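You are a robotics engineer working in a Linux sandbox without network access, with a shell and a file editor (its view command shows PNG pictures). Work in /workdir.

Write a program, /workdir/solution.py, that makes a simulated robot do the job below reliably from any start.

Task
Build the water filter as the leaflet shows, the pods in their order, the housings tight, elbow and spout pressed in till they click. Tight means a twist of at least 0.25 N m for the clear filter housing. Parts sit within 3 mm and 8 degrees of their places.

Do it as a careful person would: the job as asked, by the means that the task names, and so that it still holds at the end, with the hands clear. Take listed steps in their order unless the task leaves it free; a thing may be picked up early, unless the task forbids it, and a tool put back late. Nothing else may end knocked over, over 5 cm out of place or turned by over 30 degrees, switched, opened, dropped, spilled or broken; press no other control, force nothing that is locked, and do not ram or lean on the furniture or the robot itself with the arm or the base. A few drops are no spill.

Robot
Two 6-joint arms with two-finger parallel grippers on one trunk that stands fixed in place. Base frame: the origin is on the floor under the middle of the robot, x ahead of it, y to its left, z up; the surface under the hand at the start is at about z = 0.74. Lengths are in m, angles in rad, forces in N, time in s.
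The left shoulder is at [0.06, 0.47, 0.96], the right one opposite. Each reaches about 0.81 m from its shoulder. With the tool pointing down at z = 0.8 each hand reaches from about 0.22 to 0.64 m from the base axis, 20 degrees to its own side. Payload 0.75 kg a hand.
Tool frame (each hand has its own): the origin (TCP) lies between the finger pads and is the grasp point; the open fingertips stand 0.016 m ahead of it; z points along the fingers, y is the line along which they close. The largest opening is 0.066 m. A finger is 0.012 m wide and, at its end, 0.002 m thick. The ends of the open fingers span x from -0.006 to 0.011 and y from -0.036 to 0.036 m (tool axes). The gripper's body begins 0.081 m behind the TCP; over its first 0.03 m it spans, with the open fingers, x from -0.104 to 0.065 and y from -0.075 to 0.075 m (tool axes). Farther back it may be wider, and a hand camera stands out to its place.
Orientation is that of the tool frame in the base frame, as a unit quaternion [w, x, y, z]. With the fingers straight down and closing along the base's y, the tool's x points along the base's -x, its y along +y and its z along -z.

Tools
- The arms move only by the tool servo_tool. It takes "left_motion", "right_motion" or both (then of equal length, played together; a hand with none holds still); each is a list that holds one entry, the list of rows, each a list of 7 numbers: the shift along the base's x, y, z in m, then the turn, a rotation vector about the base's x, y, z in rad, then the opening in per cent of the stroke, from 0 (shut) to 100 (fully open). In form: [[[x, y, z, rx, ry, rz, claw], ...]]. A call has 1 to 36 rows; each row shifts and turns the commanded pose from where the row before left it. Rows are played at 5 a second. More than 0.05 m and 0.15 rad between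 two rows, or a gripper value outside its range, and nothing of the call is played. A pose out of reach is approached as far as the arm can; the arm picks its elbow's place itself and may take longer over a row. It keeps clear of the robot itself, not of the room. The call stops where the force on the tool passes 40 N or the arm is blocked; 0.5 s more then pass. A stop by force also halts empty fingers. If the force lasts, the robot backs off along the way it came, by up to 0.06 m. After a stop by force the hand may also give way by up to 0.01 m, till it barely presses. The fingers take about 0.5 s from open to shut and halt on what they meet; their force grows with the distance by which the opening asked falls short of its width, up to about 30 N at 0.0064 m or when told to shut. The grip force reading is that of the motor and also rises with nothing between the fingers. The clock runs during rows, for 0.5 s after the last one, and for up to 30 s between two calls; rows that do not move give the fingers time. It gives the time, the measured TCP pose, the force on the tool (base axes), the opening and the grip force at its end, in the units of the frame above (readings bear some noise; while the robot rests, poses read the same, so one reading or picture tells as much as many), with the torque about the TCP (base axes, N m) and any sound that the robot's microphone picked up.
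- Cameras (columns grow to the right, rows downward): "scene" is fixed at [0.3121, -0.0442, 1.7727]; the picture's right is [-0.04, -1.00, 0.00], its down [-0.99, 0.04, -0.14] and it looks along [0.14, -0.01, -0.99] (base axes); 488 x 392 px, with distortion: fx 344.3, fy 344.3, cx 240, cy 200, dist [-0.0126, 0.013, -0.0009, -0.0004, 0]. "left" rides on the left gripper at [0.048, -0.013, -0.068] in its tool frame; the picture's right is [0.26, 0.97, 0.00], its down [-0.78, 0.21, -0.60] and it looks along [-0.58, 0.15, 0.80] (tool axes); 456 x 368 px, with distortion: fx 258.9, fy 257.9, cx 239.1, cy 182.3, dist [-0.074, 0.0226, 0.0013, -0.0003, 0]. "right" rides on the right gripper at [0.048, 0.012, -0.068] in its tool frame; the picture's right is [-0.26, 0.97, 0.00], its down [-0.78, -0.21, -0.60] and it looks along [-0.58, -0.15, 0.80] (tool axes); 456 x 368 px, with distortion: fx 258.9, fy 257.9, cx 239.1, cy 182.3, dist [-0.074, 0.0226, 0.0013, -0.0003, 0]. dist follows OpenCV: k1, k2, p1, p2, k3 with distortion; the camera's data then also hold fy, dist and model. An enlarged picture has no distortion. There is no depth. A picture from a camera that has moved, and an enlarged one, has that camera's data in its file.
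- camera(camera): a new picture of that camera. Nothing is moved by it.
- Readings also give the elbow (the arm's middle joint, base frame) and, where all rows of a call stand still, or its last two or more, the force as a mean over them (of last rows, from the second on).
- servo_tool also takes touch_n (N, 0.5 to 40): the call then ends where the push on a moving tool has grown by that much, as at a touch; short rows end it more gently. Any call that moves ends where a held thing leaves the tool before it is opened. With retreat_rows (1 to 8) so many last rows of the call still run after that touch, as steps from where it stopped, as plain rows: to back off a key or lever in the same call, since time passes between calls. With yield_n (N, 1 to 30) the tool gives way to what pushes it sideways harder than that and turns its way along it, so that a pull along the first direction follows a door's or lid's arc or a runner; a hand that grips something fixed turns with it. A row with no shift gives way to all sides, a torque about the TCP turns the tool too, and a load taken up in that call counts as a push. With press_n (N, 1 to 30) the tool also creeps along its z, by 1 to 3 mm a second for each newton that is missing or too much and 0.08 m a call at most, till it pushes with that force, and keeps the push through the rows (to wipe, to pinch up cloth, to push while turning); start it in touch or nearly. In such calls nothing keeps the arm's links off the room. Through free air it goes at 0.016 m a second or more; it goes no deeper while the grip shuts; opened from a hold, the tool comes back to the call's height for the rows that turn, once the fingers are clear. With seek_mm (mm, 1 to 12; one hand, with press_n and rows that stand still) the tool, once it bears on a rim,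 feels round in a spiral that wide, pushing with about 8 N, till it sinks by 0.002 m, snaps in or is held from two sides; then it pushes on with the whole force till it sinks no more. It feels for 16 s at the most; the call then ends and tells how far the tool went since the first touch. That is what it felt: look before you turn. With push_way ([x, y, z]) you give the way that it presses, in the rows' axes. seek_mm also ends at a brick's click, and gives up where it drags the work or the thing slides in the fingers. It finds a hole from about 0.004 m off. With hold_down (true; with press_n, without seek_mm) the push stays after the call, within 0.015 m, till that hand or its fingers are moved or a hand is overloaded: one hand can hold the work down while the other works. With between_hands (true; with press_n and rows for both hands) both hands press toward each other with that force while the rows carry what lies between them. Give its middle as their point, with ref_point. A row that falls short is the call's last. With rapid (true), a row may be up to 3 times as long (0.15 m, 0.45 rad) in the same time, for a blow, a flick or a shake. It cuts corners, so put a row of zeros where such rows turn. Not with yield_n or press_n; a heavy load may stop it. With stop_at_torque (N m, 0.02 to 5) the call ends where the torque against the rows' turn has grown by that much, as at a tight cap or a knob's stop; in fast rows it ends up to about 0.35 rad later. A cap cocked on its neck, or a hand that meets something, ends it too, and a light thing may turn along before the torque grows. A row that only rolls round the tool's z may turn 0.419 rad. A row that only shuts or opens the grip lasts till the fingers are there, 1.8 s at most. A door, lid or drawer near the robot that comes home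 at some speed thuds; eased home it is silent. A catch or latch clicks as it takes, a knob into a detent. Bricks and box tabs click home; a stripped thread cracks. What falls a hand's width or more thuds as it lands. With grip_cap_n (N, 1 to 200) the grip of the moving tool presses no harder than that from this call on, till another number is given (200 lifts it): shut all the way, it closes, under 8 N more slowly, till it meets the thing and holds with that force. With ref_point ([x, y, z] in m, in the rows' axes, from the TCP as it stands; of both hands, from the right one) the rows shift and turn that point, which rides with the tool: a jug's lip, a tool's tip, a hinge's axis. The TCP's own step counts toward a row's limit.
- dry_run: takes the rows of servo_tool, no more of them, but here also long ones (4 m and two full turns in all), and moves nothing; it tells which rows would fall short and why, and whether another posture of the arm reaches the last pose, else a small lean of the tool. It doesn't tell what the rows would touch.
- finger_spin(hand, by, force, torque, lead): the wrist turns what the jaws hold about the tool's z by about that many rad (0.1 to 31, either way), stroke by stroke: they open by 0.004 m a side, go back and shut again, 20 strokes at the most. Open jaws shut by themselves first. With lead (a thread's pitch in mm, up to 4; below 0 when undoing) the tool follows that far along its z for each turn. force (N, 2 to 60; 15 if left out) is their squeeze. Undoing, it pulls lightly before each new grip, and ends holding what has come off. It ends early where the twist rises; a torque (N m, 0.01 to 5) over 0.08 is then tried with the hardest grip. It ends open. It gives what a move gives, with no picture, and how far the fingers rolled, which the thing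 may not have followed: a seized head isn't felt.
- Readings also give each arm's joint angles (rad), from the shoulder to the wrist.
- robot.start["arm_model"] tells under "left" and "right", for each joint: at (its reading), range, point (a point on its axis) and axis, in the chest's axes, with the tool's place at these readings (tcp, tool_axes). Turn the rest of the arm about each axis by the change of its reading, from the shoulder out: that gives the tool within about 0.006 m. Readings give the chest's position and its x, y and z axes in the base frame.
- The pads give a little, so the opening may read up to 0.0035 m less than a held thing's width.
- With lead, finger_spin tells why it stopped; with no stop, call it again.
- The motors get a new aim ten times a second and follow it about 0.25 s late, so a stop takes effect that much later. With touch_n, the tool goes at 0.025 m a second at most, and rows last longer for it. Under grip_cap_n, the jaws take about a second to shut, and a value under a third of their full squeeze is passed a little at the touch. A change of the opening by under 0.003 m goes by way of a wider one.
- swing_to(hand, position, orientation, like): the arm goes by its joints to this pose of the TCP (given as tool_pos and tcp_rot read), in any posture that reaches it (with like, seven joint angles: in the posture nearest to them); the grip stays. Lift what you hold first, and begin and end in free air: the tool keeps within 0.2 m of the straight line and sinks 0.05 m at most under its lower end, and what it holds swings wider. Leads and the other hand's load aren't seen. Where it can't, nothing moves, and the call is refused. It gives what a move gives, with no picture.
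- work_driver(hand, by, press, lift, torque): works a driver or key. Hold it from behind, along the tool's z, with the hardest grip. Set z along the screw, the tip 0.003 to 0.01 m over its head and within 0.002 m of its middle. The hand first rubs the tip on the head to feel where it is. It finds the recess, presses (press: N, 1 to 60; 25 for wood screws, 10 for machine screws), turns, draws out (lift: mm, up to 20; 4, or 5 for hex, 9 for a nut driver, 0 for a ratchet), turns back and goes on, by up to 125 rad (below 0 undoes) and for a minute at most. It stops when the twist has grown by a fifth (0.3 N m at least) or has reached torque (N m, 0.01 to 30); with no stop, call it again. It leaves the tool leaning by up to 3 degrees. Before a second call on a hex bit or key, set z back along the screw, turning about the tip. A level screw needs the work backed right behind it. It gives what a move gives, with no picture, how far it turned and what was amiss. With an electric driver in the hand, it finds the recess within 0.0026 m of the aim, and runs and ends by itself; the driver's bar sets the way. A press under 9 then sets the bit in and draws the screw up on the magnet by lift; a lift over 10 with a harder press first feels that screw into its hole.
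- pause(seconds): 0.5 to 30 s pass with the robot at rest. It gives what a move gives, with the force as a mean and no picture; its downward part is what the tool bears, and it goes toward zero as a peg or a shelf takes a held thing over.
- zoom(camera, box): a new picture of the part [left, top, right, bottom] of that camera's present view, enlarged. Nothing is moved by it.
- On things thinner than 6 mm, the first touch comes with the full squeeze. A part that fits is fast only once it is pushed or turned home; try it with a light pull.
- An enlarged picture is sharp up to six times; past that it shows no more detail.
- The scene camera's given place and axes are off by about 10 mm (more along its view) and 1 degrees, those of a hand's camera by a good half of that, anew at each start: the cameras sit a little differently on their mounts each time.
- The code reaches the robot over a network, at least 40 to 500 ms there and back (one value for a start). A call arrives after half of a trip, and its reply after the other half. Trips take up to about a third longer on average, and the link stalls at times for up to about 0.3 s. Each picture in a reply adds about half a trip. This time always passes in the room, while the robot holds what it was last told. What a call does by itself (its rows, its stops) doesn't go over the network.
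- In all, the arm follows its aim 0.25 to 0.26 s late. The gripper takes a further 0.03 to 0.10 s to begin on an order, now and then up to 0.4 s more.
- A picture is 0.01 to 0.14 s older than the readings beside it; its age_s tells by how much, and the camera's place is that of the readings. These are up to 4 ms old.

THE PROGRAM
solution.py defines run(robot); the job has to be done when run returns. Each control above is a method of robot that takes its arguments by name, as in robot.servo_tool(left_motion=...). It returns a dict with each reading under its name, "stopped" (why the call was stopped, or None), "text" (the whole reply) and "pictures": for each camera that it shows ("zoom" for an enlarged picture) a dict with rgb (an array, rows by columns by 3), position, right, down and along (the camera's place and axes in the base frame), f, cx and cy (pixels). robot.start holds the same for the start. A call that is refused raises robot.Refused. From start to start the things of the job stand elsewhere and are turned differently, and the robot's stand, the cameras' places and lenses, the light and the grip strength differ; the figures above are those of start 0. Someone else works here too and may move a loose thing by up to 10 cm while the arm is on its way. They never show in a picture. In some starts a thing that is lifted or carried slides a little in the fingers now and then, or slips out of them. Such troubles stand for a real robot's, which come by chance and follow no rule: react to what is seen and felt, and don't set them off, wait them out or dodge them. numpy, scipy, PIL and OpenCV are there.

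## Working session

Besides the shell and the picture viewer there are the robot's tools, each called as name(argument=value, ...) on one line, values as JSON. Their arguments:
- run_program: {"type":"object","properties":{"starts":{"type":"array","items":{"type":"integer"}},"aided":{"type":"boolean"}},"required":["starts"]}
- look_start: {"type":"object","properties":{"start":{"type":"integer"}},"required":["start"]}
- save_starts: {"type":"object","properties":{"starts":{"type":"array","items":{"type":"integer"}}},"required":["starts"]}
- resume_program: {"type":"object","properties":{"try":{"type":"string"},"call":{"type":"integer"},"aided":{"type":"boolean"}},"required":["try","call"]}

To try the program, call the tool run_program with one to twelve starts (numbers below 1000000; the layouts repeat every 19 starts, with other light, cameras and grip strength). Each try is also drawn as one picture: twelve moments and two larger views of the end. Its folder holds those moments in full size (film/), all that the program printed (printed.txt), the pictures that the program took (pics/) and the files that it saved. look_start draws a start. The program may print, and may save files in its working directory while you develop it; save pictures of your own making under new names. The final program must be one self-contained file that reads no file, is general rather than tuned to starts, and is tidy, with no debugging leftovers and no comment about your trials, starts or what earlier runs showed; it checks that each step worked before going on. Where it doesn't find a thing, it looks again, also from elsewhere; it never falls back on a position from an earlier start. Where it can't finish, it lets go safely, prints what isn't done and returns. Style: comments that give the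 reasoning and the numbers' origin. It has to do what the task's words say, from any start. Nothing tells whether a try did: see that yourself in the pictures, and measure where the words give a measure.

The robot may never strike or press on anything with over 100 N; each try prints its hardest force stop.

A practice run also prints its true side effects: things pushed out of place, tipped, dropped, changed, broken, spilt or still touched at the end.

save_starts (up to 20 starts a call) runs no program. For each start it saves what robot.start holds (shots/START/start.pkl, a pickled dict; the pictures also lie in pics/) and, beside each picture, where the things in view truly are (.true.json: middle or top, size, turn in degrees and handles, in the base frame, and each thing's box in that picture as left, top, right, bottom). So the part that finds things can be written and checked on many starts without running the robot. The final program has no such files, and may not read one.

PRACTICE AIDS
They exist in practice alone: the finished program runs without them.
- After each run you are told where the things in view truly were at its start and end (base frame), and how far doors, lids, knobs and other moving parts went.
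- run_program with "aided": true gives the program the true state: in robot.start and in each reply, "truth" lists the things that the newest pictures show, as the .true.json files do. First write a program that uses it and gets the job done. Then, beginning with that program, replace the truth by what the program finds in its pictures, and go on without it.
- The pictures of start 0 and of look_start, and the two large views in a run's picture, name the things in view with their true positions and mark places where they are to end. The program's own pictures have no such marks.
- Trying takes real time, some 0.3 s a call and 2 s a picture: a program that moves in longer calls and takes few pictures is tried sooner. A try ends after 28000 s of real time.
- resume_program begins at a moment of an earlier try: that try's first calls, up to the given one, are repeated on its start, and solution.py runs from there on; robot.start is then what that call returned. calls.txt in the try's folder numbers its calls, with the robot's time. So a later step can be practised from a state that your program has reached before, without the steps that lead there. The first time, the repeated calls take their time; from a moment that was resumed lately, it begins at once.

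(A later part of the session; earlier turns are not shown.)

```bash
cd /workdir && cat parts/10_maths.py parts/20_shapes.py parts/25_kit.py
```

```text
"""Builds the three-stage water filter with two arms."""
from collections import namedtuple
from copy import copy
from functools import cache
from itertools import combinations

import cv2
import numpy as np
from scipy.optimize import least_squares
from scipy.spatial import ConvexHull, cKDTree
from scipy.spatial.transform import Rotation

X, Y, Z = np.eye(3)
MM = 1e-3
DEG = np.pi / 180


class Setback(Exception):
    """A step went wrong; the caller looks again and has another go."""


# ---------------------------------------------------------------- poses
# A pose is a 4x4 matrix. All helpers also take stacks of their arguments.

def norm(v):
    return np.sqrt(np.sum(np.square(v), -1))


def unit(v):
    v = np.asarray(v, float)
    return v / (norm(v)[..., None] + 1e-12)


def wrap(angle):
    return (angle + np.pi) % (2 * np.pi) - np.pi


def rot(vector):
    vector = np.asarray(vector, float)
    return Rotation.from_rotvec(vector.reshape(-1, 3)).as_matrix().reshape(vector.shape + (3,))


def rotvec(R):
    return Rotation.from_matrix(R[..., :3, :3]).as_rotvec()


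def pose(R=np.eye(3), p=(0, 0, 0)):
    T = np.zeros(np.broadcast_shapes(np.shape(R)[:-2], np.shape(p)[:-1]) + (4, 4))
    T[..., :3, :3], T[..., :3, 3], T[..., 3, 3] = R, p, 1
    return T


def shift(p):
    return pose(p=p)


def turn(axis, angle):
    return pose(rot(np.multiply.outer(angle, axis)))


def inv(T):
    R = np.swapaxes(T[..., :3, :3], -1, -2)
    return pose(R, -(R @ T[..., :3, 3:])[..., 0])


def apply(T, points):
    origin = T[:3, 3] if T.ndim == 2 else T[..., None, :3, 3]
    return np.asarray(points, float) @ np.swapaxes(T[..., :3, :3], -1, -2) + origin


def nudged(T, step):
    """T shifted by step[:3] and turned about its own origin by step[3:], in base axes."""
    step = np.asarray(step, float)
    return pose(rot(step[..., 3:]) @ T[..., :3, :3], T[..., :3, 3] + step[..., :3])


def step_between(A, B):
    return np.concatenate([(B - A)[..., :3, 3], rotvec(B @ inv(A))], -1)


def swivel(T, point, vector):
    """T turned by a rotation vector about a point."""
    return shift(point) @ pose(rot(vector)) @ shift(-np.asarray(point)) @ T


def angle_between(a, b):
    return np.arctan2(norm(np.cross(a, b)), np.sum(a * b, -1))


def arc(a, b):
    """The shortest rotation vector that takes direction a to direction b."""
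    axis = np.cross(a, b)
    return (unit(axis) if norm(axis) > 1e-9 else X) * angle_between(a, b)


def along(axis, p=(0, 0, 0)):
    """A pose at p whose z is the given axis."""
    return pose(rot(arc(Z, unit(axis))), p)


def leaning(heading, tilt, roll=0.0):
    """Tool pose whose fingers point down, raised by tilt toward the heading."""
    return turn(Z, heading) @ turn(Y, np.pi - np.asarray(tilt)) @ turn(Z, roll)


def grid(*axes):
    return np.stack(np.meshgrid(*axes, indexing="ij"), -1).reshape(-1, len(axes))
# ---------------------------------------------------------------- shapes
# One description of each thing serves to recognise it, to tell what it hides
# from a camera and to keep the arms off it. Sizes are given in millimetres.

class Solid:
    """A convex block from its corners (x, y, z), or a body turned about z from a convex section (r, z).

    shows names the edges that pictures have of it: "all", "outline", "sides" or None.
    """

    def __init__(self, corners, colour=None, at=np.eye(4), shows="all", opaque=True):
        hull = ConvexHull(np.array(corners, float) * MM)
        self.hull, self.corners = hull, hull.points[hull.vertices]
        self.faces = np.unique(hull.equations.round(7), axis=0)
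        self.turned = self.corners.shape[1] == 2
        self.colour, self.at, self.back, self.shows, self.opaque = colour, at, inv(at), shows, opaque
        self.creases = self.rims() if self.turned else self.ridges()

    def moved(self, T):
        twin = copy(self)
        twin.at, twin.back = T @ self.at, inv(T @ self.at)
        return twin

    def distance(self, points):
        """Negative inside; outside it errs only on the short side."""
        p = apply(self.back, points)
        if self.turned:
            p = np.stack([np.hypot(p[:, 0], p[:, 1]), p[:, 2]], -1)
        planes = (self.faces[:, :-1] @ p.T + self.faces[:, -1:]).max(0)
        box = norm(p - np.clip(p, self.hull.min_bound, self.hull.max_bound))
        return np.where(planes > 0, np.maximum(planes, box), planes)

    def rims(self):
        """Samples of the edges: place, direction and the normals of the two faces that meet there."""
        sides = unit(np.roll(self.corners, -1, 0) - self.corners)
        found = []
        for (r, z), before, after in zip(self.corners, np.roll(sides, 1, 0), sides):
            if r > 0:
                out = spokes(r, 1.2 * MM)
                found.append(np.stack([r * out + z * Z, np.cross(Z, out),
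                                       before[1] * out - before[0] * Z, after[1] * out - after[0] * Z], 1))
        return np.concatenate(found)

    def ridges(self):
        hull, found = self.hull, []
        for i, neighbours in enumerate(hull.neighbors):
            for j in neighbours[neighbours > i]:
                normals = hull.equations[[i, j], :3]
                if normals[0] @ normals[1] < 0.99:
                    a, b = hull.points[np.intersect1d(hull.simplices[i], hull.simplices[j])]
                    found.append(np.stack(np.broadcast_arrays(dotted(a, b, 2 * MM), unit(b - a), *normals), 1))
        return np.concatenate(found)

    def edges(self, eye):
        """Place, direction and outward side of the edges that face an eye."""
        eye = apply(self.back, eye)
        place, way, first, second = np.moveaxis(self.creases, 1, 0)
        a, b = (np.sum((eye - place) * normal, 1) > 0 for normal in (first, second))
        keep = {"all": a | b, "outline": a ^ b}.get(self.shows, np.zeros_like(a))
        found = [np.stack([place, way, first + second], 1)[keep]]
        r = self.hull.max_bound[0]
        heights = self.corners[self.corners[:, 0] == r, 1]
        if self.turned and self.shows and len(heights) == 2 and norm(eye[:2]) > r:
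            for angle in np.arctan2(eye[1], eye[0]) + np.array([1, -1]) * np.arccos(r / norm(eye[:2])):
                out = np.cos(angle) * X + np.sin(angle) * Y
                line = dotted(*(r * out + np.outer(heights, Z)), 1.2 * MM)
                found.append(np.stack(np.broadcast_arrays(line, Z, out), 1))
        found = np.concatenate(found) @ self.at[:3, :3].T
        found[:, 0] += self.at[:3, 3]
        return found

    def surface(self, spacing):
        if self.turned:
            section = np.concatenate([dotted(a, b, spacing)[1:]
                                      for a, b in zip(self.corners, np.roll(self.corners, 1, 0))])
            return apply(self.at, np.concatenate([r * spokes(r, spacing) + z * Z for r, z in section if r >= 0]))
        corners = apply(self.at, self.corners)
        points = np.concatenate([corners] + [dotted(a, b, spacing)[1:-1] for a, b in combinations(corners, 2)])
        return points[self.distance(points) > -0.1 * MM]


def spokes(r, spacing):
    angles = np.linspace(0, 2 * np.pi, 4 * max(2, int(1.6 * r / spacing)), endpoint=False)
    return np.outer(np.cos(angles), X) + np.outer(np.sin(angles), Y)


def dotted(a, b, spacing):
    return np.linspace(a, b, int(norm(b - a) / spacing) + 2)


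def block(x, y, z, colour=None, **options):
    return Solid(grid(x, y, z), colour, **options)


def drum(r, low, high, colour=None, bevel=0, bore=0, mouth=0, **options):
    """A cylinder with bevelled rims and, if asked, a bore with a chamfered mouth."""
    inner = bore or bevel - r
    return Solid([corner for z, way in ((low, 1), (high, -1)) for corner in
                  ((r - bevel, z), (r, z + way * bevel), (inner + mouth, z), (inner, z + way * mouth))],
                 colour, **options)


def rod(a, b, r):
    a, b = np.array(a, float), np.array(b, float)
    return drum(r, 0, norm(b - a), at=along(b - a, a * MM), shows="sides")


class Shape:
    def __init__(self, name, solids, spacing=8 * MM):
        self.name, self.solids = name, solids
        points = np.concatenate([solid.surface(spacing) for solid in solids])
        self.surface = points[np.unique((points / (0.4 * spacing)).round(), axis=0, return_index=True)[1]]
        self.low, self.high = points.min(0), points.max(0)
        self.box, self.middle = grid(*zip(self.low, self.high)), (self.low + self.high) / 2

    def edges(self, eye):
        found = [solid.edges(eye) for solid in self.solids]
        colours = [list(COLOURS).index(solid.colour) for solid in self.solids]
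        return np.concatenate(found), np.repeat(colours, [len(edges) for edges in found])


class Thing:
    """A shape at a pose."""

    def __init__(self, shape, T):
        self.shape, self.T = shape, T

    @property
    def middle(self):
        return apply(self.T, self.shape.middle)


def nearby(points, things, reach, opaque=False):
    """For each thing that some of the points may be within reach of: it, those points' numbers and distances."""
    if not len(points) or not things:
        return
    things, columns = list(things), np.ascontiguousarray(points.T)
    boxes = apply(np.array([thing.T for thing in things]), [thing.shape.box for thing in things])
    lows, highs = boxes.min(1) - reach, boxes.max(1) + reach
    for k in np.flatnonzero(np.all((lows < columns.max(1)) & (highs > columns.min(1)), 1)):
        index = np.flatnonzero(np.all((columns > lows[k, :, None]) & (columns < highs[k, :, None]), 0))
        solids = [solid for solid in things[k].shape.solids if solid.opaque or not opaque]
        if len(index) and solids:
            local = apply(inv(things[k].T), points[index])
            yield things[k], index, np.min([solid.distance(local) for solid in solids], 0)


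def gaps(points, things, reach=0.01):
    """Each point's distance from the nearest of the things, up to reach."""
    gap = np.full(len(points), reach)
    for _, index, distance in nearby(points, things, reach):
        gap[index] = np.minimum(gap[index], distance)
    return gap
# ---------------------------------------------------------------- the kit
# Sizes and colours of the kit, as measured in enlarged pictures. A colour is its hue
# and the tolerance on it in degrees, then the ranges of its saturation and of its
# brightness, with the base plate taken as white.
COLOURS = {
    None: (0, 999, -1, 2, -1, 9),
    "red": (8, 11, 0.38, 2, 0.12, 9),
    "orange": (23, 8, 0.56, 2, 0.2, 9),
    "yellow": (48, 9, 0.5, 2, 0.2, 9),
    "green": (125, 30, 0.22, 2, 0.08, 9),
    "blue": (220, 18, 0.28, 2, 0.1, 9),
    "purple": (272, 22, 0.24, 2, 0.1, 9),
    "white": (0, 999, -1, 0.19, 0.33, 9),
    "black": (0, 999, -1, 0.3, -1, 0.4),
    "wood": (31, 14, 0.25, 0.7, 0.15, 9),
}
# Heights. The plate fixes the frame that all is measured in, so only their differences count.
TABLE_TOP, BOARD_TOP, PLATE_TOP = 0.74, 0.752, 0.7817
STATIONS, PORTS = (90, 0, -90), (152.3, -152.3)   # along the plate, from IN to OUT
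BOSS, STEM = 14, 18

PLATE = Shape("base plate", [
    block((-45.4, 45.4), (-175.5, 175.5), (-29.7, 0), "white"),
    *(Solid([(23.5, 0), (23.5, 12), (21.5, BOSS), (7, BOSS), (5.5, 12.5), (5.5, 0)], "white", shift(y * MM * Y))
      for y in STATIONS),
    *(drum(15, 0, 0.1, colour, bore=8.6, at=shift(y * MM * Y), shows="outline")
      for y, colour in zip(PORTS, ("green", "black")))])
BOARD = Shape("board", [block((-168, 168), (-351, 351), (-12, 0), "wood")], 0.05)


class Kind(Shape):
    """A kind of part. Its origin is the middle of its foot, and z points up when it is in place.

    rests: the tilts about its x (degrees) at which it lies still on a flat surface.
    grips: see Grip, the better ones first.
    """

    def __init__(self, name, solids, rests, grips, two_ended=False, pointed=False):
        super().__init__(name, solids)
        self.rests, self.grips, self.two_ended, self.pointed = np.array(rests) * DEG, grips, two_ended, pointed
        self.length = self.high[2]
        self.anchor = solids[0].surface(4 * MM).mean(0)    # the spot that pictures tell best


# Where the pads take a part, in mm: the height on its axis, its width there and how far ahead
# of the TCP that spot lies (the fingers end at 16). cost marks the less secure grips; the
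# fingertip ones are for parts at the edge of the reach. pitches are the angles between the
# fingers and the axis, bearings the sides that the hand can come from, and aside is how
# far the spot is off the axis.
Grip = namedtuple("Grip", "height width ahead cost pitches bearings aside",
                  defaults=(0, [*range(-150, 0, 10), *range(0, 120, 5), *range(120, 190, 10)], range(0, 360, 10), 0))

RING = Kind("ring", [Solid([(26 + 2 * np.cos(a), 2 + 2 * np.sin(a)) for a in np.arange(16) * np.pi / 8],
                           "red", shows="outline")], [0], [Grip(2, 56, 11.5), Grip(2.6, 56, 14.5, 3)], two_ended=True)
TUBE = Kind("tube", [drum(5, 0, 103, bevel=1)], [90], [Grip(76, 10, 7), Grip(70, 10, 14.5, 3)], two_ended=True)
CARTRIDGES = [Kind(f"{colour} cartridge", [drum(19.5, 0, 80, colour, 1, 5.5, 2)], [0, 90],
                   [Grip(60, 39, 8), Grip(40, 39, 9, 1), Grip(69, 39, 11, 4)], two_ended=True) for colour in ("white", "black")]
PODS = [Kind(f"{colour} pod", [drum(19.4, 0, 20, colour, 1, 5.5, 2), drum(19.5, 1, 3), drum(19.5, 17, 19)], [0, 90],
             [Grip(12, 39, 10), Grip(15, 39, 12.5, 3)], two_ended=True)
        for colour in ("orange", "green", "yellow", "purple")]
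CAP = Kind("cap", [drum(10, 0, 16, "blue", 1), drum(18, 0, 3, "blue")], [0, 122, 180],
           [Grip(11.5, 20, 12), Grip(1.5, 36, 12, 3), Grip(13, 20, 13, 3, range(24, 48))])
HOUSING = Kind("housing", [drum(29, 0, 14.5, "white", 0.5, 24),
                           drum(26.8, 12, 113, bevel=2, opaque=False, shows="outline")],
               [0, 91, 180], [Grip(84, 55, 8), Grip(56, 55, 9, 1), Grip(42, 55, 11, 4)])
ELBOW = Kind("elbow", [Solid([(-8, 18), (10, 18), (10, 41), (8, 43), (-8, 43)], "green"), drum(6, 0, 18, "green"),
                       drum(8, 0, 27, "green", 1, 4, at=along(-X, 33.5 * MM * Z))], [90, -90],
             [Grip(33, 20, 9, bearings=[*range(-30, 40, 10), *range(150, 220, 10)]),
              Grip(33.5, 37, 12, 1.5, bearings=(90, -90), aside=-8.5)], pointed=True)
BEND = [(0, 0, 42), *((28.5 * np.cos(a) - 28.5, 0, 115 + 28.5 * np.sin(a)) for a in np.linspace(0, np.pi, 9)),
        (-57, 0, 108)]
SPOUT = Kind("spout", [drum(10, 18, 42), drum(6, 0, 18), *(rod(a, b, 4.5) for a, b in zip(BEND, BEND[1:]))],
             [92, -92], [Grip(31, 20, 9), Grip(31, 20, 12, 1.5)], pointed=True)

RACK = Shape("rack", [block((-76, 76), (-17, 17), (0, 24), "wood")])
BAR = Shape("bar", [block((-36, 36), (-10, 10), (0, 8), "wood")])
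PAGE = turn(Y, -61 * DEG)
LEAFLET = Shape("leaflet", [
    Solid([(x, y, z) for x, z in ((1, -2), (150, 267), (200, -2)) for y in (-209, 209)], shows=None),
    block((1, 308), (-209, 209), (-2, 0), "white", at=PAGE, shows="outline")], 0.05)
# Its printed frame and its view from above tell the sheet's rim from the other lines.
PRINT = [block((11, 98), (-200, 200), (-0.1, 0), "white", at=PAGE, shows="outline"),
         block((32, 69), (-195.5, -57), (-0.1, 0), at=PAGE, shows="outline"),
         *(drum(10.5, -0.1, 0, "white", at=PAGE @ shift(MM * (50.5 * X + y * Y)), shows="outline")
           for y in (-91.5, -127, -162))]
# The table stands in a corner of the room. These two are given from the board's middle.
TABLE = Shape("table", [block((-215, 540), (-700, 700), (-60, -12), shows=None)], 0.5)
WALL = Shape("wall", [block((-700, 540), (-900, -660), (-60, 900), shows=None, opaque=False)], 0.5)
TRUNK = Shape("trunk", [block((-300, 190), (-620, 620), (600, 835), shows=None, opaque=False)], 0.5)
# Cloths and a tray lie on either side of the board; these blocks keep the arms above them.
CLUTTER = Shape("clutter", [block((-200, 400), (395, 700), (-12, 55), shows=None, opaque=False),
                            block((-200, 440), (-700, -354), (-12, 25), shows=None)], 0.5)
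# The holders that the kit comes in, with the places of the parts on them.
HOLDERS = [(RACK, [(TUBE, shift(MM * (x * X + 6 * Z))) for x in (-53, 0, 53)]),
           (RACK, [(ELBOW, shift(MM * (6 * Z - 53 * X))), (SPOUT, shift(MM * (6 * Z + 53 * X)) @ turn(Z, np.pi))]),
           *[(BAR, [(RING, shift(8 * MM * Z))])] * 3]

# The gripper in the tool's frame; a finger is given as z, span in x and thickness, its tip at y = 0.
FINGER = ((16, (-2.5, 8.5), 2), (0, (-9, 14), 10), (-20, (-17, 20), 19), (-50, (-29, 29), 26), (-73, (-22, 22), 26))
FINGERS = [Shape("finger", [Solid([corner for z, xs, thick in FINGER for x in xs for corner in (
    (x, side * 0.05 * (16 - z), z), (0.8 * x, side * thick, z))])], 10 * MM) for side in (1, -1)]
PALMS = [Shape("palm", [
    block((-20, 20), (-75, 75), (-100, -73)),       # rail
    Solid([(x, y, z) for x, z in ((20, -100), (20, -88), (53, -70), (57, -70), (65, -83), (54, -94))
           for y in ys]),                           # camera
    block((-42, 30), (-35, 35), (-200, -85)),       # motor and wrist
    block((-118, -40), (-30, 30), (-140, -92))],    # bracket
    18 * MM) for ys in ((-24, -4), (4, 24))]
```

```bash
cd /workdir && cat parts/30_vision.py parts/40_arm.py
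```

```text
# ---------------------------------------------------------------- pictures
# A picture is boiled down to its edge points, each with its direction and the colour
# on its inner side. Things are found by laying their edges onto those.
BINS = 16        # directions that the coarse search tells apart
SKEW = 7.0       # pixels that one radian between two edges' directions is worth


def sample(image, places):
    """The image at places (column, row) between its pixels."""
    padded = np.resize(places.astype(np.float32), (len(places) // 512 + 1, 512, 2))
    values = cv2.remap(image, padded, None, cv2.INTER_LINEAR, borderMode=cv2.BORDER_REPLICATE)
    return values.reshape((-1,) + image.shape[2:])[:len(places)]


def edge_points(picture):
    """Sight line (at depth 1), normal, strength and the colours behind each edge point."""
    rgb = cv2.GaussianBlur(np.asarray(picture["rgb"], np.float32), (0, 0), 0.8)
    dx, dy = (cv2.Scharr(np.sqrt(rgb + 10), -1, *order) for order in ((1, 0), (0, 1)))
    a, b = (dx * dx - dy * dy).sum(2), 2 * (dx * dy).sum(2)
    slope = np.sqrt(np.hypot(a, b))
    grain = 3.2 * np.quantile(slope[::3, ::3], 0.4) + 0.6
    rows, columns = np.nonzero(slope[3:-3, 3:-3] > 0.7 * grain) + np.array([[3], [3]])
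    angle = 0.5 * np.arctan2(*(cv2.GaussianBlur(m, (0, 0), 0.8)[rows, columns] for m in (b, a)))
    place, normal = np.stack([columns, rows], 1), np.stack([np.cos(angle), np.sin(angle)], 1)
    before, here, after = sample(slope, place - normal), slope[rows, columns], sample(slope, place + normal)
    peak = (here > before) & (here >= after)
    normal, here = normal[peak], here[peak]
    place = place[peak] + normal * (0.5 * (before - after)[peak] / ((before + after)[peak] - 2 * here))[:, None]
    place, normal = np.vstack([place, place]), np.vstack([normal, -normal])
    lens = np.array([[picture["f"], 0, picture["cx"] - 0.5],
                     [0, picture.get("fy", picture["f"]), picture["cy"] - 0.5], [0, 0, 1]])
    height, width = slope.shape
    border = [(3, height / 2), (width - 4, height / 2), (width / 2, 3), (width / 2, height - 4)]
    sight = cv2.undistortPoints(np.vstack([place, border])[:, None], lens,
                                np.array(picture.get("dist", np.zeros(5)), float))[:, 0]
    strength = np.tile(1 / (1 + (grain / here) ** 3), 2)
    return sight[:-4], normal, strength, sample(rgb, place - 2 * normal), sight[-4:]


def whitest(pictures):
    """The colour that a camera gives to white: that of the plate and the leaflet."""
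    rgb = np.concatenate([np.reshape(p["rgb"], (-1, 3))[::7] for p in pictures]).astype(float)
    level = rgb.min(1)
    return rgb[(level >= np.quantile(level, 0.95)) & (level <= np.quantile(level, 0.99))].mean(0)


def told_pose(picture):
    U, _, Vt = np.linalg.svd(np.array([picture[axis] for axis in ("right", "down", "along")], float).T)
    return pose(U @ Vt, picture["position"])


def direction_bin(normal):
    return np.rint(np.arctan2(normal[..., 1], normal[..., 0]) * (BINS / 2 / np.pi)).astype(np.int32) % BINS


def remembered(method):
    def recall(self, *key):
        if key not in self.memo:
            self.memo[key] = method(self, *key)
        return self.memo[key]
    return recall


class View:
    """The edges in one or more pictures taken from the pose T, and the things that may block the sight."""

    def __init__(self, pictures, T, white, blockers):
        self.pictures, self.T, self.blockers, self.f = pictures, T, blockers, pictures[0]["f"]
        sight, self.normal, self.strength, rgb, border = map(np.concatenate, zip(*map(edge_points, pictures)))
        self.place, self.low, self.high = self.f * sight, self.f * border.min(0), self.f * border.max(0)
        self.hsv = cv2.cvtColor((rgb / white).astype(np.float32)[None], cv2.COLOR_RGB2HSV)[0].T
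        self.memo = {}

    def news(self, earlier):
        """This view without the edges that an earlier one from the same place had too."""
        new = copy(self)
        apart = earlier.tinted(0)[0].query(np.c_[self.place * earlier.f / self.f, SKEW * self.normal])[0]
        new.strength, new.memo = self.strength * (apart > 1.6), {}
        return new

    @remembered
    def tinted(self, colour):
        """The edge points that bound that colour: a search tree over place and direction, and their weights."""
        hue, tolerance, *ranges = list(COLOURS.values())[colour]
        weight = self.strength * np.clip(1.8 - np.abs((self.hsv[0] - hue + 180) % 360 - 180) / tolerance, 0, 1)
        for value, low, high in zip(self.hsv[1:], ranges[::2], ranges[1::2]):
            weight = weight * np.clip(0.5 + np.minimum(value - low, high - value) / 0.14, 0, 1)
        keep = weight > 0.2
        points = np.vstack([np.hstack([self.place, SKEW * self.normal])[keep], [0, 0, SKEW, 0]])
        return cKDTree(points, balanced_tree=False), np.append(weight[keep], 0)

    @remembered
    def response(self, colour, cell):
        """By direction, row and column of cells that many pixels wide: is such an edge about?"""
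        tree, weight = self.tinted(colour)
        size = ((self.high - self.low) / cell).astype(int) + 1
        column, row = np.clip((tree.data[:, :2] - self.low) / cell, 0, size - 1).astype(int).T
        table = np.zeros((BINS, size[1], size[0]), np.uint8)
        order = np.argsort(weight)
        table[direction_bin(tree.data[order, 2:]), row[order], column[order]] = 127 * weight[order]
        table = np.maximum(table, np.maximum(np.roll(table, 1, 0), np.roll(table, -1, 0)) // 4 * 3)
        cross = cv2.getStructuringElement(cv2.MORPH_CROSS, (3, 3))
        table = np.stack([plane // 2 + cv2.dilate(plane, cross) // 2 + cv2.dilate(plane, None) for plane in table])
        # Where edges run every way, as in print, a hit means little.
        table -= np.minimum(table, np.minimum(np.roll(table, BINS // 4, 0), np.roll(table, -BINS // 4, 0)) // 2)
        table[:, [0, -1]] = table[:, :, [0, -1]] = 0
        return table

    def hidden(self, points, things, own=None):
        """Walks from each point toward the camera and tells whether it runs into something."""
        steps = 0.012 * (1.07 ** np.arange(1, 30) - 1)
        steps = np.r_[steps, np.arange(0.08, min(0.95, norm(self.T[:3, 3] - points).max(initial=0)), 0.009)]
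        sight = self.T[:3, 3] - points
        walked = np.minimum(steps, norm(sight)[:, None] - 0.02)
        walk = (points[:, None] + walked[..., None] * unit(sight)[:, None]).reshape(-1, 3)
        # What a thing rests on or sits against must not hide the edge where they meet.
        leeway = np.minimum(0.15 * walked.ravel() - 3 * MM, 1.0 * MM)
        blocked = np.zeros(len(walk), bool)
        for thing, index, distance in nearby(walk, things, MM, opaque=True):
            blocked[index] |= distance < (-0.15 * MM if thing is own else leeway[index])
        return blocked.reshape(walked.shape).any(1)


class Outline:
    """Evenly spread samples of the edges that a view should show of a thing."""

    def __init__(self, thing, view, others=(), most=260):
        self.thing, self.view = thing, view
        self.edges, self.colours = thing.shape.edges(apply(inv(thing.T), view.T[:3, 3]))
        place, normal, depth = self.project()
        inside = np.flatnonzero(np.all((place > view.low) & (place < view.high), 1) & (depth > 0.03))
        for cell in 3 * 1.3 ** np.arange(14):
            key = np.c_[place // cell, direction_bin(normal) // 4, self.colours] @ [1e7, 1e3, 1e2, 1]
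            keep = inside[np.unique(key[inside], return_index=True)[1]]
            if len(keep) <= most:
                break
        blockers = {thing, *others, *view.blockers} if others else {thing}
        keep = keep[~view.hidden(apply(thing.T, self.edges[keep, 0]), blockers, thing)]
        self.edges, self.colours = self.edges[keep], self.colours[keep]

    def pixels(self, M):
        """Columns, rows and depths of the samples, for poses M in the camera's frame."""
        points = np.c_[self.edges[:, 0], np.ones(len(self.edges))].T.astype(np.float32)
        x, y, z = (M[..., row, :].astype(np.float32) @ points for row in range(3))
        z = np.maximum(z, 0.01)
        return x / z * np.float32(self.view.f), y / z * np.float32(self.view.f), z

    def project(self):
        """Pixel, outward normal and depth of each sample."""
        M = inv(self.view.T) @ self.thing.T
        *place, depth = self.pixels(M)
        way, out = (v[:2] - v[2] * place / self.view.f for v in M[:3, :3] @ self.edges[:, 1:].transpose(1, 2, 0))
        side = np.sign(way[1] * out[0] - way[0] * out[1])
        return np.stack(place, 1), unit(np.stack([side * way[1], -side * way[0]], 1)), depth

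    def coarse(self, M, cell):
        """For each of these like poses, about how many samples lie near a fitting edge."""
        columns, rows, _ = self.pixels(M)
        bins, total = direction_bin(self.project()[1]), np.zeros(len(M))
        for colour in set(self.colours):
            table, own = self.view.response(colour, cell), self.colours == colour
            index = bins[own]
            for values, low, size in zip((rows, columns), self.view.low[::-1], table.shape[1:]):
                index = index * size + np.clip((values[:, own] - float(low)) / cell, 0, size - 1).astype(np.int32)
            total += table.take(index).sum(1) / 254
        return total

    def match(self, slack=1.0):
        """Each sample's weight as a match, its distance from that edge, and how that grows with a push."""
        place, normal, depth = self.project()
        # The shapes are good to about 0.4 mm, the edge points to about a pixel.
        tolerance = np.hypot(1.3, 0.4 * MM * self.view.f / depth)
        weight, miss = np.zeros((2, len(place)))
        for colour in set(self.colours):
            (tree, weights), own = self.view.tinted(colour), self.colours == colour
            index = tree.query(np.c_[place[own], SKEW * normal[own]])[1]
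            gap, skew = place[own] - tree.data[index, :2], normal[own] - tree.data[index, 2:] / SKEW
            miss[own] = np.sum(gap * normal[own], 1)
            apart = np.hypot(miss[own], 0.4 * norm(gap)) / (slack * tolerance[own])
            weight[own] = weights[index] * np.exp(-0.5 * (apart ** 2 + (norm(skew) / 0.4) ** 2))
        slope = np.c_[self.view.f * normal, -np.sum(normal * place, 1)] / depth[:, None] @ self.view.T[:3, :3].T
        return weight, miss / tolerance, slope / tolerance[:, None]


class Freedom:
    """How far a thing or a view may be from where it is taken to be.

    The spreads (m, rad) hold along the axes of frame, and the turns are about its origin.
    """

    def __init__(self, subject, shifts, turns, frame=None):
        self.subject, self.start = subject, subject.T
        self.frame = shift(subject.T[:3, 3]) if frame is None else frame
        self.spread = np.r_[np.broadcast_to(shifts, 3), np.broadcast_to(turns, 3)]
        self.used = np.zeros(6)     # in units of the spreads
        self.knowledge = np.eye(6)  # inverse covariance of that

    def pose(self, used):
        return self.frame @ nudged(np.eye(4), used * self.spread) @ inv(self.frame) @ self.start

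    def use(self, used):
        self.used, self.subject.T = used, self.pose(used)

    def effect(self, outline, slope):
        """How the misses of an outline change with each of the six."""
        sign = (self.subject is outline.thing) - (self.subject is outline.view)
        pivot = apply(self.frame, self.used[:3] * self.spread[:3])
        lever = apply(outline.thing.T, outline.edges[:, 0]) - pivot
        R = self.frame[:3, :3]
        return sign * np.c_[slope @ R, np.cross(lever, slope) @ R] * self.spread

    def roam(self, outlines, trials=900):
        """Tries poses all over the spread, then ever closer round the best of them, and refines the last few."""
        outlines = [o for o in outlines if self.subject in (o.thing, o.view) and len(o.edges)]
        if not outlines:
            return

        def seen_at(outline, used):
            T = self.pose(used)
            return inv(outline.view.T) @ T if self.subject is outline.thing else inv(T) @ outline.thing.T
        moved = [np.stack(o.pixels(seen_at(o, self.used + np.eye(7, 6)))[:2], -1) for o in outlines]
        blur = [norm(np.median(norm(places[:6] - places[6]), 1)) for places in moved]
        motion = np.hstack([(places[:6] - places[6]).reshape(6, -1) for places in moved])
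        metric = np.linalg.qr(motion.T, "r").T / np.sqrt(motion.shape[1] / 2)    # turns a change into pixels
        dice, best, width = np.random.default_rng(0), self.used[None], 1.3
        while width * max(blur) > 3:
            tried = best[np.arange(trials) % len(best)] + width * dice.normal(size=(trials, 6)) * (self.spread > 0)
            tried = np.vstack([best, tried])
            score = sum(o.coarse(seen_at(o, tried), 2 ** round(np.log2(max(2, pixels * width / 6))))
                        for o, pixels in zip(outlines, blur))
            score = score / sum(len(o.edges) for o in outlines) - 0.003 * np.sum(tried ** 2, 1)
            best, width = tried[peaks(score, tried @ metric, max(2, 0.2 * width * max(blur)), 12)], 0.5 * width
        outcomes = []
        for start in [self.used, *best[:4]]:
            self.use(start)
            refine([self], outlines, (2.5, 1.7, 1.2))
            outcomes.append((sum(o.match()[0].sum() for o in outlines) - 0.3 * self.used @ self.used, self.used))
        self.use(max(outcomes, key=lambda pair: pair[0])[1])


def peaks(scores, places, apart, most):
    """The numbers of the best scores whose places are that far apart."""
    scores, found = np.array(scores, float), []
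    while len(found) < most and scores.max() > -np.inf:
        found.append(scores.argmax())
        scores[norm(places - places[found[-1]]) < apart] = -np.inf
    return found


def flat(thing, spread, swing):
    """The freedom of something that can only slide and turn on the table."""
    return Freedom(thing, (spread, spread, 0), (0, 0, swing), shift(thing.middle))


def refine(freedoms, outlines, slacks):
    """Gauss-Newton steps on the edges' misses, with ever less slack in matching them."""
    for slack in slacks:
        used = np.concatenate([freedom.used for freedom in freedoms])
        knowledge, pull = np.eye(len(used)), used.copy()
        for outline in outlines:
            weight, miss, slope = outline.match(slack)
            J = np.hstack([freedom.effect(outline, slope) for freedom in freedoms])
            knowledge += J.T * weight @ J
            pull += J.T @ (weight * miss)
        for k, (freedom, new) in enumerate(zip(freedoms, (used - np.linalg.solve(knowledge, pull)).reshape(-1, 6))):
            freedom.use(new)
            freedom.knowledge = knowledge[6 * k:6 * k + 6, 6 * k:6 * k + 6]


def fit(freedoms, things, views, others=(), roam=True):
    """Moves what is free till the things' edges lie on those in the views.

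    Gives, for each thing, the share of its edges that were found.
    """
    def outlines(most):
        return [Outline(thing, view, [*things, *others], most) for thing in things for view in views]
    if roam:
        rough = outlines(160)
        for freedom in freedoms:
            freedom.roam(rough)
    fine = outlines(300)
    refine(freedoms, fine, (1.7, 1.3, 1, 1) if roam else (2.5, 2, 1.5, 1.2, 1, 1))
    found = {thing: np.concatenate([o.match()[0] for o in fine if o.thing is thing]) for thing in things}
    return [found[thing].sum() / (len(found[thing]) + 6) for thing in things]
# ---------------------------------------------------------------- arms
# Link lengths and joint ranges are those of robot.start["arm_model"], cut down to elbow up
# and wrist bent down; the shoulder sags a little past its range. The joints turn about
# z, y, y, z, y, z, and with all at zero the arm points straight up.
UPPER_ARM = np.array([0.05955, 0.0, 0.3])
FOREARM, HAND = 0.3, 0.1998
JOINT_LOW = np.array([-3.054, -1.815, 0.3, -3.054, 0.07, -3.054])
JOINT_HIGH = np.array([3.054, 1.24, 3.106, 3.054, 2.199, 3.054])
# How far a joint trails its command because of friction, and how far the shoulder
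# and the elbow droop per metre of overhang (rad; command minus reading in free air).
FRICTION = np.array([4, 14, 9, 3, 3, 4]) * 1e-3
DROOP = np.array([0, 36, 22, 0, 0, 0]) * 1e-3
STIFFNESS = np.array([100, 210, 300, 78, 80, 40])    # N m for each radian that a joint is kept from its aim
STROKE = 0.066
LINK = Shape("link", [drum(40, -30, 320)], 0.04)


class Stopped(Setback):
    """The robot ended a move early."""


class Arm:
    """One arm: its geometry, the errors of its readings, and moves that allow for friction.

    Joint vectors are always in terms of the readings; poses are true ones.
    """

    def __init__(self, robot, side):
        self.robot, self.side = robot, side
        self.sign = 1 if side == "left" else -1
        self.palm = PALMS[side == "right"]
        self.shoulder = np.array([0.06, 0.47 * self.sign, 0.96])
        self.mirror = np.array([-1, 1, 1, -1, 1, -1]) if side == "left" else np.ones(6)
        self.base_error, self.joint_error = np.zeros(3), np.zeros(6)
        self.take_readings(robot.start)
        self.aim = self.q.copy()      # what the motors were last told
        self.goal = self.q.copy()     # where that was meant to bring the joints
        self.drag = np.zeros(6)       # the way each joint last moved, -1 to 1
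        self.trim = np.zeros(6)       # learnt remainder between aim and goal
        self.opening = STROKE
        self.adrift = True            # rows are relative, so after a stop the aim is known only roughly

    def take_readings(self, reply):
        def get(name):
            return np.array(reply[f"{self.side}_{name}"], float)
        # Angles come rounded to 1 mrad, the tool's place to 0.1 mm: merge the two.
        q = np.delete(get("joint angles"), 2) * self.mirror
        told = pose(Rotation.from_quat(np.roll(get("tcp_rot"), -1)).as_matrix(), get("tool_pos"))
        weight = np.repeat([5.0, 0.6], 3)
        J = self.jacobian(q) * weight[:, None]
        miss = step_between(self.links(q)[2], told) * weight
        self.q = q + np.linalg.solve(J.T @ J + np.eye(6), J.T @ miss)
        self.width, self.torque, self.force = float(get("grip_width")), get("wrist_torque"), get("ft_force")
        self.reply = reply

    def links(self, q):
        """Elbow, wrist and tool pose of a faultless arm."""
        q = np.moveaxis(np.asarray(q, float), -1, 0)
        elbow = shift(self.shoulder) @ turn(Z, q[0]) @ turn(Y, q[1]) @ shift(UPPER_ARM)
        wrist = elbow @ turn(Y, q[2]) @ shift(FOREARM * Z)
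        tool = wrist @ turn(Z, q[3]) @ turn(Y, q[4]) @ turn(Z, q[5]) @ shift(HAND * Z)
        return elbow[..., :3, 3], wrist[..., :3, 3], tool

    def jacobian(self, q):
        return step_between(self.links(q)[2], self.links(q + 1e-5 * np.eye(6))[2]).T / 1e-5

    def tool(self, q=None):
        return shift(self.base_error) @ self.links((self.q if q is None else q) + self.joint_error)[2]

    def joints(self, T):
        """The readings at which the tool is at T, elbow up and wrist bent down; NaN out of reach."""
        x, y, z = np.moveaxis(T[..., :3, 3] - HAND * T[..., :3, 2] - self.shoulder - self.base_error, -1, 0)
        upper, kink = norm(UPPER_ARM), np.arctan2(UPPER_ARM[0], UPPER_ARM[2])
        cosine = (x * x + y * y + z * z - upper ** 2 - FOREARM ** 2) / (2 * upper * FOREARM)
        bend = np.arccos(np.clip(cosine, -1, 1))
        q1, q3 = np.arctan2(y, x), bend + kink
        q2 = (np.arctan2(np.hypot(x, y), z) - kink
              - np.arctan2(FOREARM * np.sin(bend), upper + FOREARM * np.cos(bend)))
        M = inv(turn(Z, q1) @ turn(Y, q2 + q3)) @ T
        q4, q6 = np.arctan2(M[..., 1, 2], M[..., 0, 2]), np.arctan2(M[..., 2, 1], -M[..., 2, 0])
        q = np.stack([q1, q2, q3, q4, np.arccos(np.clip(M[..., 2, 2], -1, 1)), q6], -1)
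        return np.where((np.abs(cosine) < 1)[..., None], wrap(q - self.joint_error), np.nan)

    def follow(self, poses):
        """The joint path through the poses."""
        path = self.joints(np.asarray(poses))
        if not np.all((path > JOINT_LOW) & (path < JOINT_HIGH)) or np.abs(np.diff(path, axis=0)).max(initial=0) > 1:
            raise Setback("out of reach")
        return path

    def bodies(self):
        """The fingers, the palm and the two long links as they stand."""
        elbow, wrist, tool = self.links(self.q + self.joint_error)
        things = [Thing(finger, tool @ shift(side * self.width / 2 * Y)) for finger, side in zip(FINGERS, (1, -1))]
        things += [Thing(self.palm, tool), *(Thing(LINK, along(end - elbow, elbow)) for end in (wrist, self.shoulder))]
        return [Thing(thing.shape, shift(self.base_error) @ thing.T) for thing in things]

    def send(self, aims, **options):
        """Plays joint aims as rows."""
        poses = self.links(np.vstack([self.aim, aims]))[2]
        rows = []
        for step in step_between(poses[:-1], poses[1:]):
            parts = int(max(norm(step[:3]) / 0.049, norm(step[3:]) / 0.148)) + 1
            rows += [[*(step / parts).tolist(), float(100 * self.opening / STROKE)]] * parts
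        for first in range(0, len(rows), 36):
            motion = {f"{self.side}_motion": [rows[first:first + 36]]}
            self.take_readings(self.robot.servo_tool(**motion, **options))
            if self.reply["stopped"]:
                break
        self.aim = aims[-1]
        if self.reply["stopped"] or np.abs(self.q - self.aim).max() > 0.25:
            self.aim, self.goal, self.drag, self.adrift = self.q.copy(), self.q.copy(), np.zeros(6), True
            raise Stopped(f"the {self.side} arm stopped: {self.reply['stopped'] or 'it fell short'}")

    def lead(self, q):
        """The aim that brings the joints to q."""
        elbow, _, tool = self.links(q)
        centre = apply(tool, -0.1 * Z)
        overhang = np.array([0, norm((centre - self.shoulder)[:2]), norm((centre - elbow)[:2]), 0, 0, 0])
        return q - DROOP * overhang + FRICTION * self.drag + self.trim

    def play(self, path, **options):
        aims = []
        for q in path:
            self.drag = np.clip(self.drag + (q - self.goal) / 1.5e-3, -1, 1)
            self.goal = q
            aims.append(self.lead(q))
        self.send(np.array(aims), **options)

    def swing(self, q):
        """Goes to q by an absolute order, which makes the aim known again."""
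        self.drag, self.trim = np.clip(self.drag + (q - self.q) / 0.02, -1, 1), np.zeros(6)
        aim = self.lead(q)
        T = self.links(aim)[2]
        try:
            self.take_readings(self.robot.swing_to(
                hand=self.side, position=T[:3, 3].tolist(), like=np.insert(aim * self.mirror, 2, 0).tolist(),
                orientation=np.roll(Rotation.from_matrix(T[:3, :3]).as_quat(), 1).tolist()))
        except self.robot.Refused as refusal:
            raise Setback(f"swing refused: {refusal}")
        self.aim, self.goal, self.adrift = aim, q, False

    def line(self, T, speed):
        """The joint path that takes the tool straight to T at about that speed (m/s)."""
        start = self.tool(self.goal)
        step = step_between(start, T)
        rows = int(max(norm(step[:3]), 0.12 * norm(step[3:])) * 5 / speed) + 2
        return self.follow(nudged(start, np.outer(eased(rows), step)))

    def tour(self, stops):
        """The joint path that goes straight in joint space from stop to stop, as fast as rows may."""
        legs = []
        for a, b in zip([self.goal, *stops], stops):
            poses = self.tool(np.linspace(a, b, 5))
            steps = step_between(poses[:-1], poses[1:])
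            rows = 1.6 * max(norm(steps[:, :3]).sum() / 0.049, norm(steps[:, 3:]).sum() / 0.148, norm(b - a) / 0.3)
            legs.append(a + np.outer(eased(int(rows) + 2), b - a))
        return np.vstack(legs)

    def slide(self, T, speed=0.06, **options):
        self.play(self.line(T, speed), **options)

    def settle(self, T, onward=None, within=1.0 * MM, tries=5):
        """Brings the tool to T in free air, ready to go on to another pose, or else straight down.

        Friction is repeatable only if every joint arrives from a known side, so each
        try backs off by a few millimetres, comes again and learns what is left over.
        """
        path = self.line(T, 0.1)
        step = np.r_[-Z, 0, 0, 0] if onward is None else step_between(T, onward)
        q, way = path[-1], unit(step[:3])
        rates = np.linalg.lstsq(self.jacobian(q), step, rcond=1e-3)[0]
        run_up = np.where(rates < 0, -1, 1) * np.array([4, 7, 6, 8, 8, 12]) * 1e-3
        path = path - np.outer(eased(len(path)), run_up)
        for done in range(tries):
            self.play([*path, *(q - np.outer([1, 0.7, 0.35, 0, 0], run_up))])
            miss = step_between(self.tool(), T)
            if norm(miss[:3] - 0.7 * (miss[:3] @ way) * way) < within and norm(miss[3:]) < 0.025:
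                break
            self.learn(1 / (1 + done))
            path = [q - run_up]
        self.learn()

    def learn(self, share=1.0):
        """Takes the gap between goal and readings as part of the lead; for free air only."""
        gap = share * (self.goal - self.q)
        self.trim, self.goal = self.trim + gap, self.goal - gap

    def grip(self, opening, **options):
        self.opening = float(np.clip(opening, 0, STROKE))
        self.send(np.array([self.aim] * 2), **options)


def eased(rows):
    """Fractions of a move, row by row, that start and end gently."""
    t = np.arange(1, rows + 1) / rows
    return t - 0.6 * np.sin(2 * np.pi * t) / (2 * np.pi)
```

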